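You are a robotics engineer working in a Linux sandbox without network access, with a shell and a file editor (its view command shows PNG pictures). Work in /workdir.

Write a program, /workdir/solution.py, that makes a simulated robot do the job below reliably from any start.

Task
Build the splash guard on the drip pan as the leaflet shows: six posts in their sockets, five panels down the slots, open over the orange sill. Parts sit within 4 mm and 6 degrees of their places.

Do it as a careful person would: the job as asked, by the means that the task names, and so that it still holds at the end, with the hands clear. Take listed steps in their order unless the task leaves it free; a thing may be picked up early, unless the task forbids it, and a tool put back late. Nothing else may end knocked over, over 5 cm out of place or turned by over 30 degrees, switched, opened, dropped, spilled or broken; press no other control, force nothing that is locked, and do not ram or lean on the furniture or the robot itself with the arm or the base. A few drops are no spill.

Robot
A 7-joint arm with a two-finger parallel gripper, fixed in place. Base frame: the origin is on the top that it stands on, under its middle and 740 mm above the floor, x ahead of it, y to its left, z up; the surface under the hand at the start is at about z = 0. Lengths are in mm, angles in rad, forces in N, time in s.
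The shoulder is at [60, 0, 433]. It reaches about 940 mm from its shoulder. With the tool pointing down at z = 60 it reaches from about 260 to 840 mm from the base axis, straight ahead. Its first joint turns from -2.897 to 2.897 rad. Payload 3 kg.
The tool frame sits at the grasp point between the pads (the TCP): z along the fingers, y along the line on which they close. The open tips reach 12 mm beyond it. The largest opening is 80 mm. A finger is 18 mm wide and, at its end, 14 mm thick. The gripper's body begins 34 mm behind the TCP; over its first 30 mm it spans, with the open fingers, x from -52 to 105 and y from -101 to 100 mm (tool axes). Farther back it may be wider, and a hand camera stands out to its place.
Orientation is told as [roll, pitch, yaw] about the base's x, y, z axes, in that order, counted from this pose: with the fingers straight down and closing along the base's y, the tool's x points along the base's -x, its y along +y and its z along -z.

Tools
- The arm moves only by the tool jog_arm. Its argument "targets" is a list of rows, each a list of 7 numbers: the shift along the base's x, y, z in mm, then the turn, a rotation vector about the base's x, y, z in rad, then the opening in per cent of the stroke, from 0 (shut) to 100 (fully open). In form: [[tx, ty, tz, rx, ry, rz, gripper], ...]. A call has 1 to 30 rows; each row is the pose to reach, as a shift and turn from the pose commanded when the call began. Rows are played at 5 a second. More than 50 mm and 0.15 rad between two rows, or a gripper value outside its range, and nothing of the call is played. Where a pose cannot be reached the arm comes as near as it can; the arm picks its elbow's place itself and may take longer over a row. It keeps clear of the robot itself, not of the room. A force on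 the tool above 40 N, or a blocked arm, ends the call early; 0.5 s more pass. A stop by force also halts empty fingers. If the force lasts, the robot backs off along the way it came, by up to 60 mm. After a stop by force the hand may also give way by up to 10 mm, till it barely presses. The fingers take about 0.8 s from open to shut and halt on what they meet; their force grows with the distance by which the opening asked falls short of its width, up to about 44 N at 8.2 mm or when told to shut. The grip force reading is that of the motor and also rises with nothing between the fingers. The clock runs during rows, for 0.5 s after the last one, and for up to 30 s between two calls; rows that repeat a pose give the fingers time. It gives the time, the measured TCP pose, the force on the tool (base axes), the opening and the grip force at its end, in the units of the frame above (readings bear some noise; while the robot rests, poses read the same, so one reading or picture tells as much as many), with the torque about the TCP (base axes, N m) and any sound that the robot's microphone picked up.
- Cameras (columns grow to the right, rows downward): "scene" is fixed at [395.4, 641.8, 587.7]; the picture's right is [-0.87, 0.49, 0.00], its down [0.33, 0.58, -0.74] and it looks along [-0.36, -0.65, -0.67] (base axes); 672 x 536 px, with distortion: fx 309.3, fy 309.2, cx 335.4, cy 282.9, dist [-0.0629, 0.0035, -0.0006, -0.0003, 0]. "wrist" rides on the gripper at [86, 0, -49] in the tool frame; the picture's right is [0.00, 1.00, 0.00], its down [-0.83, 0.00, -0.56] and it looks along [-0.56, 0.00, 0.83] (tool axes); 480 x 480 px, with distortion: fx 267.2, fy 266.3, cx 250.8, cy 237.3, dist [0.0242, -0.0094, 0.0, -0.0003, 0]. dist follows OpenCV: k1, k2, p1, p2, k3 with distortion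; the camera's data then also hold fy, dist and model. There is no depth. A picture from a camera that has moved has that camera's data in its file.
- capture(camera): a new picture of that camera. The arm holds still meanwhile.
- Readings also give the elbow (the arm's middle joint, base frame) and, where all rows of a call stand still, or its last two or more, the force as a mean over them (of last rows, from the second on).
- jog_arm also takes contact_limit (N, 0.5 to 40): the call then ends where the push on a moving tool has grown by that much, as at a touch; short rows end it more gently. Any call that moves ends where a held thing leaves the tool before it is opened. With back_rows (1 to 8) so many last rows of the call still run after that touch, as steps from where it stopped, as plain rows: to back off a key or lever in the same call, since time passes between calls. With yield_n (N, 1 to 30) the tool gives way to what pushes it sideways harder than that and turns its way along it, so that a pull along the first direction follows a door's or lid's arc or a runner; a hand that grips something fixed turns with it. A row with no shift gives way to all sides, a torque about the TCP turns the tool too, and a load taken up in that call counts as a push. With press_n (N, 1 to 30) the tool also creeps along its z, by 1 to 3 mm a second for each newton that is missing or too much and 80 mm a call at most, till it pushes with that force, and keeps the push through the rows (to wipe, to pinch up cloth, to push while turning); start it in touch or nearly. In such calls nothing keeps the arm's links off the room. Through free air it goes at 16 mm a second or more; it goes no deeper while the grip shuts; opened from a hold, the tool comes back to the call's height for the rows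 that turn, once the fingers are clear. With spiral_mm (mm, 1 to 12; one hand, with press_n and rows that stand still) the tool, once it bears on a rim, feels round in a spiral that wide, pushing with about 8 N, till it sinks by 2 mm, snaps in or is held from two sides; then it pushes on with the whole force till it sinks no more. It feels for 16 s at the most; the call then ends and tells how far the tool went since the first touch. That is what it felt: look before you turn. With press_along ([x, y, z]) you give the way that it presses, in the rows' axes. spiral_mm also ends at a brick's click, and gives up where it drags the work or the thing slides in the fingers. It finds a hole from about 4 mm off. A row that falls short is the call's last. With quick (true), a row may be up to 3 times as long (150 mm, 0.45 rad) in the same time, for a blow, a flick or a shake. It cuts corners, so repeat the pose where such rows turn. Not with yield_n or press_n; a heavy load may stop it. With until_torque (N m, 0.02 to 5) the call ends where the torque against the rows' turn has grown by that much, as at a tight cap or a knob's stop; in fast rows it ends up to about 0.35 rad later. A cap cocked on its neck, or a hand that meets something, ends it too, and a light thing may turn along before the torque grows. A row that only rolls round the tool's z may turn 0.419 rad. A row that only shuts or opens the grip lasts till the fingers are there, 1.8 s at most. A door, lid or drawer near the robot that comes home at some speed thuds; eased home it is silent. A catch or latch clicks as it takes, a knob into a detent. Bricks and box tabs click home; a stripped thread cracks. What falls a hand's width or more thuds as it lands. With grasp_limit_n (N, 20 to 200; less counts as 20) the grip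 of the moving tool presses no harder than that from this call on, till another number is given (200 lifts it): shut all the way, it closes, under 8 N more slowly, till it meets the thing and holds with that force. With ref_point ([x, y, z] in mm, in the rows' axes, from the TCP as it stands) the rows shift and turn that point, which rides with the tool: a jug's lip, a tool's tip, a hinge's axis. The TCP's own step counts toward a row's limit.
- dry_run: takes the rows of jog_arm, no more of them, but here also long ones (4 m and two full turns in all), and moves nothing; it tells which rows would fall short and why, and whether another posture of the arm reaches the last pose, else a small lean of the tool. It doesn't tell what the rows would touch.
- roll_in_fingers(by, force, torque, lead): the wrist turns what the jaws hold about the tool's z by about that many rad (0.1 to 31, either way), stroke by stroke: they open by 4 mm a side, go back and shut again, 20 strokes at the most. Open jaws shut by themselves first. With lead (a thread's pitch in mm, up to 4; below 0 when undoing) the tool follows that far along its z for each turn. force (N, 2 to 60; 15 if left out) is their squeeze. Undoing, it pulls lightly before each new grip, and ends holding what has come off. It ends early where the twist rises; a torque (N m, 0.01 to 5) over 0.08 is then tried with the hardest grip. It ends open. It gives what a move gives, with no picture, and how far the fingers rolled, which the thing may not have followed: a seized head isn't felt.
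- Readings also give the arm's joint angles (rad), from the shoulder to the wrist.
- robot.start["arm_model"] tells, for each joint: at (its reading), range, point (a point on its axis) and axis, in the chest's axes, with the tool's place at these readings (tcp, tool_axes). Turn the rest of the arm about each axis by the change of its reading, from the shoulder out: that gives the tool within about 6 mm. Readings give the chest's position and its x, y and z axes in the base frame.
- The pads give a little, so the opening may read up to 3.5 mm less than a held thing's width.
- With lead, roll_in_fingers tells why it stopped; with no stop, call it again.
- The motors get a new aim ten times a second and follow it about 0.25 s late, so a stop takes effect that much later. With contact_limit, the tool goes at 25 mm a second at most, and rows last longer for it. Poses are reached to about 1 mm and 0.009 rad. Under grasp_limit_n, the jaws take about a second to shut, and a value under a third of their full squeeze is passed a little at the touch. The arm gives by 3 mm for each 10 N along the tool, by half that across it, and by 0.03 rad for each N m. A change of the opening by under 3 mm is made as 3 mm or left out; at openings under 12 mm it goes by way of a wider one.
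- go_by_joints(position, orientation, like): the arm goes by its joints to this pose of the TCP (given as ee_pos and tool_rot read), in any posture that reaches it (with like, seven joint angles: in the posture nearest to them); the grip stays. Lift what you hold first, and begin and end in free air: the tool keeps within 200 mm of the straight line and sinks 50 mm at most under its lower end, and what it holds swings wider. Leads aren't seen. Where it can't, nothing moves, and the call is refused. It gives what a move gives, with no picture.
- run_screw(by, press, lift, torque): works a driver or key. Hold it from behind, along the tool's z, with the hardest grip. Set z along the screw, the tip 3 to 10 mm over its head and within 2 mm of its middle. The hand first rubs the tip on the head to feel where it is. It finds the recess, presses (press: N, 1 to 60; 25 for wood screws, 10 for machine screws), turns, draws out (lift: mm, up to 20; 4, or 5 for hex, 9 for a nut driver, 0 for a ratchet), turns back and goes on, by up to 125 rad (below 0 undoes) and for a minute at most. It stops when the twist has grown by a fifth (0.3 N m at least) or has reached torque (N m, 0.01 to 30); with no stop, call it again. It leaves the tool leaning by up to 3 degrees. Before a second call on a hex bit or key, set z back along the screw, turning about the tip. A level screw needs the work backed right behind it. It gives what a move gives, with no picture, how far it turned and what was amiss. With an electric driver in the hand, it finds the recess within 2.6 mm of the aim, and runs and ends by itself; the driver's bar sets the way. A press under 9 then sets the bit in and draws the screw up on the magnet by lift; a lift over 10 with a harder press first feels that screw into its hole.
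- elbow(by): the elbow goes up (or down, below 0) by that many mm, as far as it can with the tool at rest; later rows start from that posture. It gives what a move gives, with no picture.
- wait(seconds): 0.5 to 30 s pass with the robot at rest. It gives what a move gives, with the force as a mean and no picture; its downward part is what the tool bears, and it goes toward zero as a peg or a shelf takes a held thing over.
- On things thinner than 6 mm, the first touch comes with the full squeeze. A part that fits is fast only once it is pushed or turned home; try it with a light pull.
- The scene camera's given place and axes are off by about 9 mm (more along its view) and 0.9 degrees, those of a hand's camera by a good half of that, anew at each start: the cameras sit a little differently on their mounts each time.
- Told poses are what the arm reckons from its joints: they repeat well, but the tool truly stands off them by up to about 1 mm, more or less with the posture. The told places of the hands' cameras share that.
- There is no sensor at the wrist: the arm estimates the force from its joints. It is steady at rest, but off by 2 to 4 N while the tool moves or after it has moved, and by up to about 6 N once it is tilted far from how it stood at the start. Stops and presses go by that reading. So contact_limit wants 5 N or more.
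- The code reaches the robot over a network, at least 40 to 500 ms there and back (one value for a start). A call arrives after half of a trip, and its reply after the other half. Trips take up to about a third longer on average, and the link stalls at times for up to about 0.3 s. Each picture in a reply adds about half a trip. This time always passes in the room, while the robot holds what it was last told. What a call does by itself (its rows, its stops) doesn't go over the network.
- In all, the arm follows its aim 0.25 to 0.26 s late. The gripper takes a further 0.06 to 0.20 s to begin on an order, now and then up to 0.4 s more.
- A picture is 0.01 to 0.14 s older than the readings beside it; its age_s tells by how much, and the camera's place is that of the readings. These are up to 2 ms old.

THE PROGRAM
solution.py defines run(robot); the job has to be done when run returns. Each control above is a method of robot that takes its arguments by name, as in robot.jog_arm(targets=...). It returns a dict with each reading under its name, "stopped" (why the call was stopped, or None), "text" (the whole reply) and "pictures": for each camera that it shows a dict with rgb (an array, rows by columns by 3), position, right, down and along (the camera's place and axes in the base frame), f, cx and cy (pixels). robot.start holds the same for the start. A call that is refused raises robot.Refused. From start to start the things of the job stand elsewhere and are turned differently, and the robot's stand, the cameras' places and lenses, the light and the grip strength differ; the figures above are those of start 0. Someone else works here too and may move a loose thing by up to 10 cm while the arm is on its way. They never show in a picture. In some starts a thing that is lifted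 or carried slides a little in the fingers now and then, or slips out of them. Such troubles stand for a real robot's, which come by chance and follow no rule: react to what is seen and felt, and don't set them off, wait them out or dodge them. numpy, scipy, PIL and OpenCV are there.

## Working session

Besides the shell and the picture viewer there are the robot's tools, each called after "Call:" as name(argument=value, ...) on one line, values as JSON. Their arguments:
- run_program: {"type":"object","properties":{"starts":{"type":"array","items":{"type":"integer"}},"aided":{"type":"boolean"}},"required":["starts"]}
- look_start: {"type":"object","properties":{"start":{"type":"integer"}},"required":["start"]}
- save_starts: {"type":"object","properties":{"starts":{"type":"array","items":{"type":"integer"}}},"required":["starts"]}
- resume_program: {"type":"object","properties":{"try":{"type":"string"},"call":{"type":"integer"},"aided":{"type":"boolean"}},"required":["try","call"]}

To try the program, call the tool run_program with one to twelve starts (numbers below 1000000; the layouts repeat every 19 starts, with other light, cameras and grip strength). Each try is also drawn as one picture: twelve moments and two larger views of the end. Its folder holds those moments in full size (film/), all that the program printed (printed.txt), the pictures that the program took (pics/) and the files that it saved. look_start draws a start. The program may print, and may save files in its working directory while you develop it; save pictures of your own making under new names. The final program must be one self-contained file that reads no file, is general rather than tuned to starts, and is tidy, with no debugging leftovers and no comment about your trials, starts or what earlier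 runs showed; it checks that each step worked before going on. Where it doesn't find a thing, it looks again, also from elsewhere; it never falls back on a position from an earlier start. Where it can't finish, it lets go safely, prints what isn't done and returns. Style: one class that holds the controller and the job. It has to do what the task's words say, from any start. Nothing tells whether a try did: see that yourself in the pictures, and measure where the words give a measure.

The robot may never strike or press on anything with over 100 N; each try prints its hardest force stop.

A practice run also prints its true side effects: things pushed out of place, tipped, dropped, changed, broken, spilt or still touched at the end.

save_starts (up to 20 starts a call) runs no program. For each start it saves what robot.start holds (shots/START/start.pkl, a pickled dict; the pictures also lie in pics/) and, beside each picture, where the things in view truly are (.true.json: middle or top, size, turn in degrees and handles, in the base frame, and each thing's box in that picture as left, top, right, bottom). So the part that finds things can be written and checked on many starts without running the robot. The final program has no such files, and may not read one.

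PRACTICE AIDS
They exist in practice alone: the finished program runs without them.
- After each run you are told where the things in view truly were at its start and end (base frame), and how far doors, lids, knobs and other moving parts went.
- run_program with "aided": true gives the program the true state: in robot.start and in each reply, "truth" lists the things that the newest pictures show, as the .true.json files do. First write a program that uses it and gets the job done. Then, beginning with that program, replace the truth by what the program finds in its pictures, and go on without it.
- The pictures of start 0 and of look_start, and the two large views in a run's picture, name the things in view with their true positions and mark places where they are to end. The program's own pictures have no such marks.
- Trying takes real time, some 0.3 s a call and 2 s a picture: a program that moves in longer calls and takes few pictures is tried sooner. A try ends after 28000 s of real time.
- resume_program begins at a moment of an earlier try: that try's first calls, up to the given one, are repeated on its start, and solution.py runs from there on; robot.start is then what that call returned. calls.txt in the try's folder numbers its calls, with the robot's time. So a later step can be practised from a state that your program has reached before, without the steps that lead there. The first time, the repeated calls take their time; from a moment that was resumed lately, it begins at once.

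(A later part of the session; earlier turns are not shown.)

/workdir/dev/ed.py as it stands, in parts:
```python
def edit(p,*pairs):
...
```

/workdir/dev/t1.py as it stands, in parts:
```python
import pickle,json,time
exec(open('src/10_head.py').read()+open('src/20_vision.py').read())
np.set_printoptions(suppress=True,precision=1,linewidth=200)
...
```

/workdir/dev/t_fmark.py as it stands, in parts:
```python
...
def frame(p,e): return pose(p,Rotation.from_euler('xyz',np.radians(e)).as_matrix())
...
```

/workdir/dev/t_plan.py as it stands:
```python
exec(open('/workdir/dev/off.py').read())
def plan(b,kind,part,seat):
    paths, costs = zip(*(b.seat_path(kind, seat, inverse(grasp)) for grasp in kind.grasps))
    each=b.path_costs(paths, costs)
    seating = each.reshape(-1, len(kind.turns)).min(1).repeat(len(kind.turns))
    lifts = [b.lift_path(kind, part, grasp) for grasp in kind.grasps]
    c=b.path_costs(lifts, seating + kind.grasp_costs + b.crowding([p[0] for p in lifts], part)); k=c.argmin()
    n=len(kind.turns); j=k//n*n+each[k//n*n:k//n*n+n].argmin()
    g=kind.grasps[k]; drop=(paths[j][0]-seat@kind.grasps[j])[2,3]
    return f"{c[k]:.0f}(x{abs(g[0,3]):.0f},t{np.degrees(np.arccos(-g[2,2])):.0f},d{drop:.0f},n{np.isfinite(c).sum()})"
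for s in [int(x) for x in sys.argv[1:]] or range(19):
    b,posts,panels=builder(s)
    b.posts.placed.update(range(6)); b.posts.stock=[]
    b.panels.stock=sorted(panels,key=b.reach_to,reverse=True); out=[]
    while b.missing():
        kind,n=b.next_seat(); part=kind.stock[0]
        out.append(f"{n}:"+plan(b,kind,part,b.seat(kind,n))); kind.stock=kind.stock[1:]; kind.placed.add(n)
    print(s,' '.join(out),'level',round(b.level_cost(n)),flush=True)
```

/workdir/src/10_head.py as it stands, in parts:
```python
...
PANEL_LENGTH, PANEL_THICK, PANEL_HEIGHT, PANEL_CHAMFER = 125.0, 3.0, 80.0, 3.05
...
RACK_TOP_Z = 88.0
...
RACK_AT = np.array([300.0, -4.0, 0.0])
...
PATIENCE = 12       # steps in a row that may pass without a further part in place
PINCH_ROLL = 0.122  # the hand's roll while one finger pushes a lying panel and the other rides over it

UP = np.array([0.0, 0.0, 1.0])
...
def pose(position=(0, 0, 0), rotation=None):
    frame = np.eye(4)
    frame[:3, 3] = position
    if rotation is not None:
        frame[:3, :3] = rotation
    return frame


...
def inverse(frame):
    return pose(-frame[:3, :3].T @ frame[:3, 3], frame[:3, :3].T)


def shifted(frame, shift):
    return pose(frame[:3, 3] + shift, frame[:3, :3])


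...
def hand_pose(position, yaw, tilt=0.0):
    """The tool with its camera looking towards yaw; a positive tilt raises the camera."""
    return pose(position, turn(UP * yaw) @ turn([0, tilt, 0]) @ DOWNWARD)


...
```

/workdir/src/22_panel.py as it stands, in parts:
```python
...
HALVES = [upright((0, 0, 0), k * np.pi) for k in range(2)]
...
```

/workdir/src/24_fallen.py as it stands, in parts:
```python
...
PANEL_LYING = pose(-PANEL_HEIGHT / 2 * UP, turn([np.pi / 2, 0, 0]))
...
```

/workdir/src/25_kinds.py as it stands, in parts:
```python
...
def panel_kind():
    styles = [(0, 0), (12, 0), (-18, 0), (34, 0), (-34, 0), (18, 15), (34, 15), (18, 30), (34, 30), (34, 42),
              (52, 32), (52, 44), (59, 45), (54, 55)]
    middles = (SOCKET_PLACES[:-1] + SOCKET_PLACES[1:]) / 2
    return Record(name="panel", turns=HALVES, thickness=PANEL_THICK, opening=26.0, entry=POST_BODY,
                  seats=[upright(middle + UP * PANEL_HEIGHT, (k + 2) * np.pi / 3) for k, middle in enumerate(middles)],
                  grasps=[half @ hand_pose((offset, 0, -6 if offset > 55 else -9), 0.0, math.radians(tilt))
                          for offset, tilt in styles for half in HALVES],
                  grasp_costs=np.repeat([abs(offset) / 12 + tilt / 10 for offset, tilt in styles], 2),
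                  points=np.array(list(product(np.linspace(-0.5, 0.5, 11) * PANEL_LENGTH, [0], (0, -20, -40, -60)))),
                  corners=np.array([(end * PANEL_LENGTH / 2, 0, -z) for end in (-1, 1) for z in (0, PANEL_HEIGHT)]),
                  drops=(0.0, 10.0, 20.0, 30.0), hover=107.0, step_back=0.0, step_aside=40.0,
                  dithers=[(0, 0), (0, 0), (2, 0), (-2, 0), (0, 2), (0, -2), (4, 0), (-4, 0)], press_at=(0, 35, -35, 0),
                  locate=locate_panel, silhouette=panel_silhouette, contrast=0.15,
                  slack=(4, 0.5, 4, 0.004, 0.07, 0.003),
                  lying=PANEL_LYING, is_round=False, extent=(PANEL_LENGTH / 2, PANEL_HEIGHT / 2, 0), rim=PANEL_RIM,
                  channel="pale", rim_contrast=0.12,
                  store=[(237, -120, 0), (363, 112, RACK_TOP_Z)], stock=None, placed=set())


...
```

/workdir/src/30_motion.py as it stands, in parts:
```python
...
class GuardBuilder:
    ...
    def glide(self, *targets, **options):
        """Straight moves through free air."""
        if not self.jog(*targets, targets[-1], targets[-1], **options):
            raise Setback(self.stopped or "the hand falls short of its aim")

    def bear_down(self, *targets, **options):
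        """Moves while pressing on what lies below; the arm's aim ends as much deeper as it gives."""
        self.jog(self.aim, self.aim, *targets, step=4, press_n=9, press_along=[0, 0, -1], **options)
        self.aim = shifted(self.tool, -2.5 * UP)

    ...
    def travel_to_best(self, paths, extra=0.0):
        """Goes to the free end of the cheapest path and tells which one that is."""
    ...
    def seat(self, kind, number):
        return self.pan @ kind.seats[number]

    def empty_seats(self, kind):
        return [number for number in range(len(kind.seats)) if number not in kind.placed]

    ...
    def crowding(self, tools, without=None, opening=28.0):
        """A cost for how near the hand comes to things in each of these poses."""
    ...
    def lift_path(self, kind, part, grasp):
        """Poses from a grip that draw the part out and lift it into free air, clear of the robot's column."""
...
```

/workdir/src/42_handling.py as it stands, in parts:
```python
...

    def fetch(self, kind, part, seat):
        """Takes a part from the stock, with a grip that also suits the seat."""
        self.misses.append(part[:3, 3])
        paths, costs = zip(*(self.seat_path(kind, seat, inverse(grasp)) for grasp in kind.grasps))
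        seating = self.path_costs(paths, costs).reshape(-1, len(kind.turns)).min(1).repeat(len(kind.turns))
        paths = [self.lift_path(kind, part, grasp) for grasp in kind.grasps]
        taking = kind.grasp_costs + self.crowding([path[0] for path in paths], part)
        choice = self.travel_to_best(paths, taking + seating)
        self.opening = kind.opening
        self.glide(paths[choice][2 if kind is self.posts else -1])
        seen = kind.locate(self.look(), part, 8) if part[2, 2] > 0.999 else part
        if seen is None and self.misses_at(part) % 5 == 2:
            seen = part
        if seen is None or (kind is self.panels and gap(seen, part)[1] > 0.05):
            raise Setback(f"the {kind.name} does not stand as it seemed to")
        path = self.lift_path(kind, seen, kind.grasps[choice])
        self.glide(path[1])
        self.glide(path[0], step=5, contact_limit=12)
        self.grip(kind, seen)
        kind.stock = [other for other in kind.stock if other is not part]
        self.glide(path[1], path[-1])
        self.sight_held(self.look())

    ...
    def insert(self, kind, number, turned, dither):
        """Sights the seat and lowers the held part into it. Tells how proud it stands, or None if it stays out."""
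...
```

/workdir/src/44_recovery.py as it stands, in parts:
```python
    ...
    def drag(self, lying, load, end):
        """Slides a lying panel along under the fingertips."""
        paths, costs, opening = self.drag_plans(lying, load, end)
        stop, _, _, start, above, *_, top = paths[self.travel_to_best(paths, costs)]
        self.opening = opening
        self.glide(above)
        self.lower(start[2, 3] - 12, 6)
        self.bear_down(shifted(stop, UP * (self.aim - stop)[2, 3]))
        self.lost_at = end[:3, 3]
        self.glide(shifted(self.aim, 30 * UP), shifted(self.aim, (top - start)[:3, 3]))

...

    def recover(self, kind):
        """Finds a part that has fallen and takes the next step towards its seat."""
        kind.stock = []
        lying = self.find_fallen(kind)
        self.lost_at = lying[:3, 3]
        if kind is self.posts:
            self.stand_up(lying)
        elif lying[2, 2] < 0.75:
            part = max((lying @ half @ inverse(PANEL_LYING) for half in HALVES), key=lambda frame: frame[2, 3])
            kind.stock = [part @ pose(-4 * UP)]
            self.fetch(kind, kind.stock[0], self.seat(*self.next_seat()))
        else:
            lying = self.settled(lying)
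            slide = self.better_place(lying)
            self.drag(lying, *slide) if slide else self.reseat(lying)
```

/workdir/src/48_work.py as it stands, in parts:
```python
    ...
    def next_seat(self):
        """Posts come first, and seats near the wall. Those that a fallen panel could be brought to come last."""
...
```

```bash
cd /workdir && python3 - <<'EOF'
import sys; sys.path.insert(0,'dev')
from ed import edit
edit('src/44_recovery.py',
('''    def recover(self, kind):''','''    def prop_of(self, part):
        """The frame of the panel in the rack against which this one leans, or None."""
        local = inverse(self.board) @ part
        is_leaning = part[2, 2] < 0.9 and abs(local[0, 0]) > 0.94 and abs(local[0, 3] - RACK_AT[0]) < 45
        is_propped = is_leaning and len(self.empty_seats(self.panels)) > 1
        return self.board @ pose((RACK_AT[0], local[1, 3], RACK_TOP_Z)) if is_propped else None

    def shove(self, part, prop):
        """Pushes a leaning panel along till a corner of its prop stands free, and tells where it is then."""
        offset, side = (inverse(prop) @ part)[0, 3], -np.sign(prop[:3, 1] @ part[:3, 2])
        paths, ends = [], []
        for way, quarter in product((1, -1), range(4)):
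            reach, aside = (PANEL_LENGTH / 2 + 14, 22) if quarter % 2 else (PANEL_LENGTH / 2 + 9, 34)
            first, last = way * offset + 10, min(way * offset, -SHOVE)
            start, stop = (prop @ hand_pose((way * (reach + x), side * aside, -24), quarter * np.pi / 2)
                           for x in (first, last))
            paths.append([stop] + self.lift_path(self.panels, prop, inverse(prop) @ start))
            ends.append(shifted(part, prop[:3, 0] * (way * last - offset)))
        choice = self.travel_to_best(paths, [self.crowding(path[:2], opening=0).max() for path in paths])
        stop, start, above, *_, top = paths[choice]
        self.opening = 0
        self.glide(shifted(above, 15 * UP))
        self.glide(start, stop, step=4, contact_limit=8)
        self.glide(start, above, top)
        return ends[choice]

    def take_leaning(self, lying):
        """Takes a panel that stands on an edge or, if another one props it up, that one."""
        kind = self.panels
        part = max((lying @ half @ inverse(PANEL_LYING) for half in HALVES), key=lambda frame: frame[2, 3])
        prop = self.prop_of(part)
        kind.stock = [part @ pose(-4 * UP)] if prop is None else [prop, self.shove(part, prop)]
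        self.fetch(kind, kind.stock[0], self.seat(*self.next_seat()), look_again=False)
        kind.stock = None

    def recover(self, kind):'''),
(('''        elif lying[2, 2] < 0.75:''','''        else:
            lying = self.settled'''),'''        elif lying[2, 2] < 0.8:
            self.take_leaning(lying)
'''),
('''        self.bear_down(shifted(stop, UP * (self.aim - stop)[2, 3]))''','''        self.bear_down(shifted(stop, UP * (self.aim - stop)[2, 3]), contact_limit=22)'''))
edit('src/10_head.py',('''PINCH_ROLL =''','''SHOVE = 19.0        # how far a leaning panel is pushed along, to free a corner of the one behind it
PINCH_ROLL ='''))
edit('src/42_handling.py',('def fetch(self, kind, part, seat):','def fetch(self, kind, part, seat, look_again=True):'),
('if part[2, 2] > 0.999 else part','if look_again else part'))
edit('src/25_kinds.py',('(59, 45), (54, 55)]','(59, 45), (54, 55), (57, 0)]'))
EOF
grep -n "fetch" dev/footer.py | cut -c1-200; grep -n "'drag'" dev/footer.py | cut -c1-220;  python3 dev/mk.py 56 127 214; (python3 dev/t_plan.py > /tmp/plan.txt 2>&1 &)
```

```text
47:        if __import__('sys')._getframe(2).f_code.co_name in ('fetch', 'install'): return 'NONE' if r is None else rel(frame, r)
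61:    for n in ('pinch', 'stand_up', 'drag', 'set_down', 'deepen'): wrap(G, n, lambda r, b, s, *a: f'w={s.width}')
DROPS=[]
STOP=99
RESUME=((529.0, 83.0, -135.0),(497.0, 154.0, 52.0),[0.4105, 3.9765, 7.2816, 0.0046, 0.0065, -0.0058],[5, 0, 4, 1, 3, 2],[4, 0, 3])
```

Call:
resume_program(try="056_start127", call=214, aided=true)

```text
start 127: the program ran to its end; ended at 351 s after 0 calls; force stops 0; side effects: none; picture: runs/057_start127/film.png
truly, at the start (base frame, mm): hexagonal drip pan middle [497.0, 153.0, 27.0], turned 52.0 degrees; slotted corner post middle [755.0, 380.0, 60.0], turned -135.0 degrees; slotted corner post middle [709.0, 335.0, 60.0], turned -110.0 degrees; slotted corner post middle [663.0, 289.0, 60.0], turned -85.0 degrees; slotted corner post middle [819.0, 317.0, 60.0], turned -60.0 degrees; slotted corner post middle [773.0, 271.0, 60.0], turned -35.0 degrees; slotted corner post middle [727.0, 225.0, 60.0], turned -10.0 degrees; guard panel middle [246.0, -58.0, 48.0], turned -135.0 degrees; guard panel middle [280.0, -92.0, 48.0], turned -135.0 degrees; guard panel middle [314.0, -126.0, 48.0], turned -135.0 degrees; guard panel middle [348.0, -160.0, 48.0], turned -135.0 degrees; guard panel middle [382.0, -194.0, 48.0], turned -135.0 degrees; splash guard kit board middle [529.0, 83.0, 14.0], turned -135.0 degrees
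truly, at the end (base frame, mm): hexagonal drip pan middle [497.0, 154.0, 27.0], turned 52.0 degrees; slotted corner post middle [363.0, 173.0, 66.0], turned 52.0 degrees; slotted corner post middle [414.0, 48.0, 66.0], turned -128.0 degrees; slotted corner post middle [547.0, 29.0, 66.0], turned 172.0 degrees; slotted corner post middle [447.0, 279.0, 66.0], turned -128.0 degrees; slotted corner post middle [581.0, 260.0, 66.0], turned -68.0 degrees; slotted corner post middle [631.0, 135.0, 66.0], turned -8.0 degrees; guard panel middle [389.0, 111.0, 72.0], turned -68.0 degrees; guard panel middle [606.0, 197.0, 72.0], turned -68.0 degrees; guard panel middle [480.0, 38.0, 72.0], turned -8.0 degrees; guard panel middle [346.0, -159.0, 48.0], turned -135.0 degrees; guard panel middle [366.0, -176.0, 58.0], turned -135.0 degrees; splash guard kit board middle [529.0, 83.0, 14.0], turned -135.0 degrees; splash guard leaflet middle [718.0, -106.0, 133.0], turned -135.0 degrees
```

```bash
cd /workdir && cat runs/057_start127/printed.txt | cut -c1-200 | tail -12; cat dev/xbase.py; sed -n 212,217p runs/056_start127/calls.txt | cut -c1-100
```

```text
Traceback (most recent call last):
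  File "solution.py", line 2055, in run
    try: _run(spy)
         ~~~~^^^^^
  File "solution.py", line 1980, in run
    RNG=np.random.default_rng(int(robot.start['pictures']['scene']['rgb'].sum()))
                                  ~~~~~~~~~~~~~~~~~~~~~~~^^^^^^^^^
KeyError: 'scene'

cpu 0
                                                                                                                                                                                                        

np.set_printoptions(suppress=True, precision=2, linewidth=200)
def restore(robot,board,pan,mount,posts,panels):
    st=robot.start
    if 'ee_pos' not in st:
        st=dict(robot.wait(seconds=0.5)); st['pictures']=robot.start['pictures']; st['arm_model']=robot.start.get('arm_model'); robot.start=st
    b=GuardBuilder(robot)
    b.board=upright((*board[:2],0),np.radians(board[2])); b.board_doubt=0; b.pan=upright((*pan[:2],32),np.radians(pan[2]+300))
    b.posts.placed.update(posts); b.panels.placed.update(panels); b.mount_error=np.array(mount,float); b.calibrated=True
    return b
def say(b,tag,name='panel',pic=False):
    r=b.robot.capture(camera='wrist'); T=[x for x in r.get('truth',[]) if name in x['name']]
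    x=min(T,key=lambda x:np.linalg.norm(np.array(x['centre'])-b.tool[:3,3])) if T else {}
    print(tag,b.tool[:3,3].round(1),'w',b.width,'F',b.force,(b.stopped or '')[:40],'|',x.get('centre'),x.get('yaw'),x.get('tilt'),x.get('foot_top_z'))
def about(frame,point,vector):
    R=turn(vector); return pose(point+R@(frame[:3,3]-point),R@frame[:3,:3])
212 348.6 s jog_arm
213 350.7 s jog_arm
214 351.0 s capture
215 358.1 s go_by_joints
216 358.4 s capture
217 363.0 s go_by_joints
```

```bash
cd /workdir && sed -i "s/\['scene'\]\['rgb'\].sum/['wrist']['rgb'].sum/" dev/inject.py && sed -i "s/'drag', 'set_down'/'drag', 'shove', 'set_down'/" dev/footer.py && python3 dev/mk.py 56 127 214
```

```text
DROPS=[]
STOP=99
RESUME=((529.0, 83.0, -135.0),(497.0, 154.0, 52.0),[0.4105, 3.9765, 7.2816, 0.0046, 0.0065, -0.0058],[5, 0, 4, 1, 3, 2],[4, 0, 3])
```

Call:
resume_program(try="056_start127", call=214, aided=true)

```text
start 127: the program ran to its end; ended at 3404 s after 1452 calls; force stops 1, the hardest at 44 N; side effects: none; picture: runs/058_start127/film.png
truly, at the start (base frame, mm): hexagonal drip pan middle [497.0, 153.0, 27.0], turned 52.0 degrees; slotted corner post middle [755.0, 380.0, 60.0], turned -135.0 degrees; slotted corner post middle [709.0, 335.0, 60.0], turned -110.0 degrees; slotted corner post middle [663.0, 289.0, 60.0], turned -85.0 degrees; slotted corner post middle [819.0, 317.0, 60.0], turned -60.0 degrees; slotted corner post middle [773.0, 271.0, 60.0], turned -35.0 degrees; slotted corner post middle [727.0, 225.0, 60.0], turned -10.0 degrees; guard panel middle [246.0, -58.0, 48.0], turned -135.0 degrees; guard panel middle [280.0, -92.0, 48.0], turned -135.0 degrees; guard panel middle [314.0, -126.0, 48.0], turned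 -135.0 degrees; guard panel middle [348.0, -160.0, 48.0], turned -135.0 degrees; guard panel middle [382.0, -194.0, 48.0], turned -135.0 degrees; splash guard kit board middle [529.0, 83.0, 14.0], turned -135.0 degrees
truly, at the end (base frame, mm): hexagonal drip pan middle [476.0, 168.0, 27.0], turned 59.0 degrees; slotted corner post middle [341.0, 171.0, 66.0], turned 59.0 degrees; slotted corner post middle [406.0, 52.0, 66.0], turned -121.0 degrees; slotted corner post middle [541.0, 49.0, 66.0], turned 179.0 degrees; slotted corner post middle [411.0, 286.0, 66.0], turned -122.0 degrees; slotted corner post middle [547.0, 283.0, 66.0], turned -62.0 degrees; slotted corner post middle [611.0, 164.0, 66.0], turned -1.0 degrees; guard panel middle [374.0, 111.0, 72.0], turned -61.0 degrees; guard panel middle [579.0, 223.0, 72.0], turned -62.0 degrees; guard panel middle [473.0, 51.0, 72.0], turned -1.0 degrees; guard panel middle [459.0, 283.0, 94.0], turned 128.0 degrees; guard panel middle [375.0, 228.0, 72.0], turned 59.0 degrees
```

```bash
cd /workdir && sh dev/br.sh $(ls runs | tail -1) | cut -c1-260; grep -c x57 /tmp/plan.txt; grep x57 /tmp/plan.txt; wc -l /tmp/plan.txt
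```

```text
=== 058_start127
s0; f@16 364 -174 60 -48 0 -135 0.99 T 366 -176 58; f@22 364 -173 60 -47 0 -136 0.96 T 366 -176 58; shove@27 w=0.0
fit_held@35 top [0.1, -0.2, 3.2] low [-4.1, -0.1, 3.1] share 0.30 tilt -0 x 57
fit_held@39 top [0.9, 0.1, -4.8] low [2.4, 0.1, -4.9] share 0.34 tilt -0 x 57
insert@43 OUT
fit_held@45 top [0.4, 0.0, 1.1] low [-1.3, 0.0, 1.1] share 0.31 tilt -1 x 58
insert@50 OUT
fit_held@52 top [0.2, 0.1, -0.4] low [1.0, 0.0, -0.4] share 0.30 tilt 0 x 58
insert@55 proud 38.4
lower@63 press -1.9
Setback: the panel is not seen in its seat.
s0; f@91 367 -153 31 1 0 -136 1.0 T 367 -153 30; f@97 368 -152 31 1 -1 -135 1.0 T 367 -153 30; Setback: the panel is not in the fingers.
s0; f@124 331 -118 32 -1 -2 -134 1.0 T 331 -119 30; f@130 331 -119 31 -1 -1 -135 1.0 T 331 -119 30; fit_held@143 top [1.5, 0.4, -2.2] low [1.3, 0.4, -2.5] share 0.71 tilt -33 x -0
pinch@143 w=79.2
insert@151 proud 41.7
lower@160 press 1.6
Setback: the panel is not seen in its seat.
s0; f@263 615 -48 63 73 -26 52 0.56 T 459 283 94; Setback: a panel is not to be found.
s0; Setback: a panel is not to be found.
s0; Setback: a panel is not to be found.
s0; Setback: a panel is not to be found.
s0; Setback: a panel is not to be found.
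s0; f@792 604 229 48 -84 2 118 0.59 T 459 283 94; Setback: a panel is not to be found.
s0; Setback: a panel is not to be found.
s0; Setback: a panel is not to be found.
s0; f@1135 603 229 48 85 0 -60 0.6 T 459 283 94; Setback: a panel is not to be found.
s0; f@1284 602 232 47 84 1 -59 0.61 T 459 283 94; f@1343 621 -40 70 72 -31 54 0.58 T 459 283 94; Setback: a panel is not to be found.
put_back@1352 done
Not done: not in place: panel 2.
0
7 /tmp/plan.txt
```

```bash
cd /workdir && wc -l src/*.py && cat /tmp/plan.txt | tail -40
```

```text
   221 src/10_head.py
   342 src/20_vision.py
    39 src/22_panel.py
    75 src/23_held.py
   102 src/24_fallen.py
    90 src/25_kinds.py
   412 src/30_motion.py
    76 src/40_job.py
   166 src/42_handling.py
   289 src/44_recovery.py
   110 src/48_work.py
  1922 total
Traceback (most recent call last):
  File "/workdir/dev/t_plan.py", line 12, in <module>
    b,posts,panels=builder(s)
                   ~~~~~~~^^^
  File "<string>", line 17, in builder
  File "<string>", line 887, in __init__
AttributeError: 'types.SimpleNamespace' object has no attribute 'Refused'
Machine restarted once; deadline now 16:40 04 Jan
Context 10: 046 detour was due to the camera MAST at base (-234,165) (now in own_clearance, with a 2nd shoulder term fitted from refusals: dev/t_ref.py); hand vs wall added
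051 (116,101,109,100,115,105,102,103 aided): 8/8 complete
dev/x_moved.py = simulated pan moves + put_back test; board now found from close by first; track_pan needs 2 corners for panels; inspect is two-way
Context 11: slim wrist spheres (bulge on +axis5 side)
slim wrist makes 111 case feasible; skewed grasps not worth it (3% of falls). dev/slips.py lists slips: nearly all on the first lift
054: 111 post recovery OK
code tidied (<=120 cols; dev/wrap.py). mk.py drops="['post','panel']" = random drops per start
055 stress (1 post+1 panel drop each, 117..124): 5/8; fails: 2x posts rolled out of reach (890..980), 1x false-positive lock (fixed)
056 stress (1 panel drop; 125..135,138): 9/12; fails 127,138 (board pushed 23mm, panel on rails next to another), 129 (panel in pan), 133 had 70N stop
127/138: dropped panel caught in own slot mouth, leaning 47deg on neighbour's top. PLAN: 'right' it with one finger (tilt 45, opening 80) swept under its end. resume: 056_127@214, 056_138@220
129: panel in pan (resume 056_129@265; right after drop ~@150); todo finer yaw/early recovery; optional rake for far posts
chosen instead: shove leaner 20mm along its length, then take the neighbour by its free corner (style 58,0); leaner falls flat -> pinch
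```

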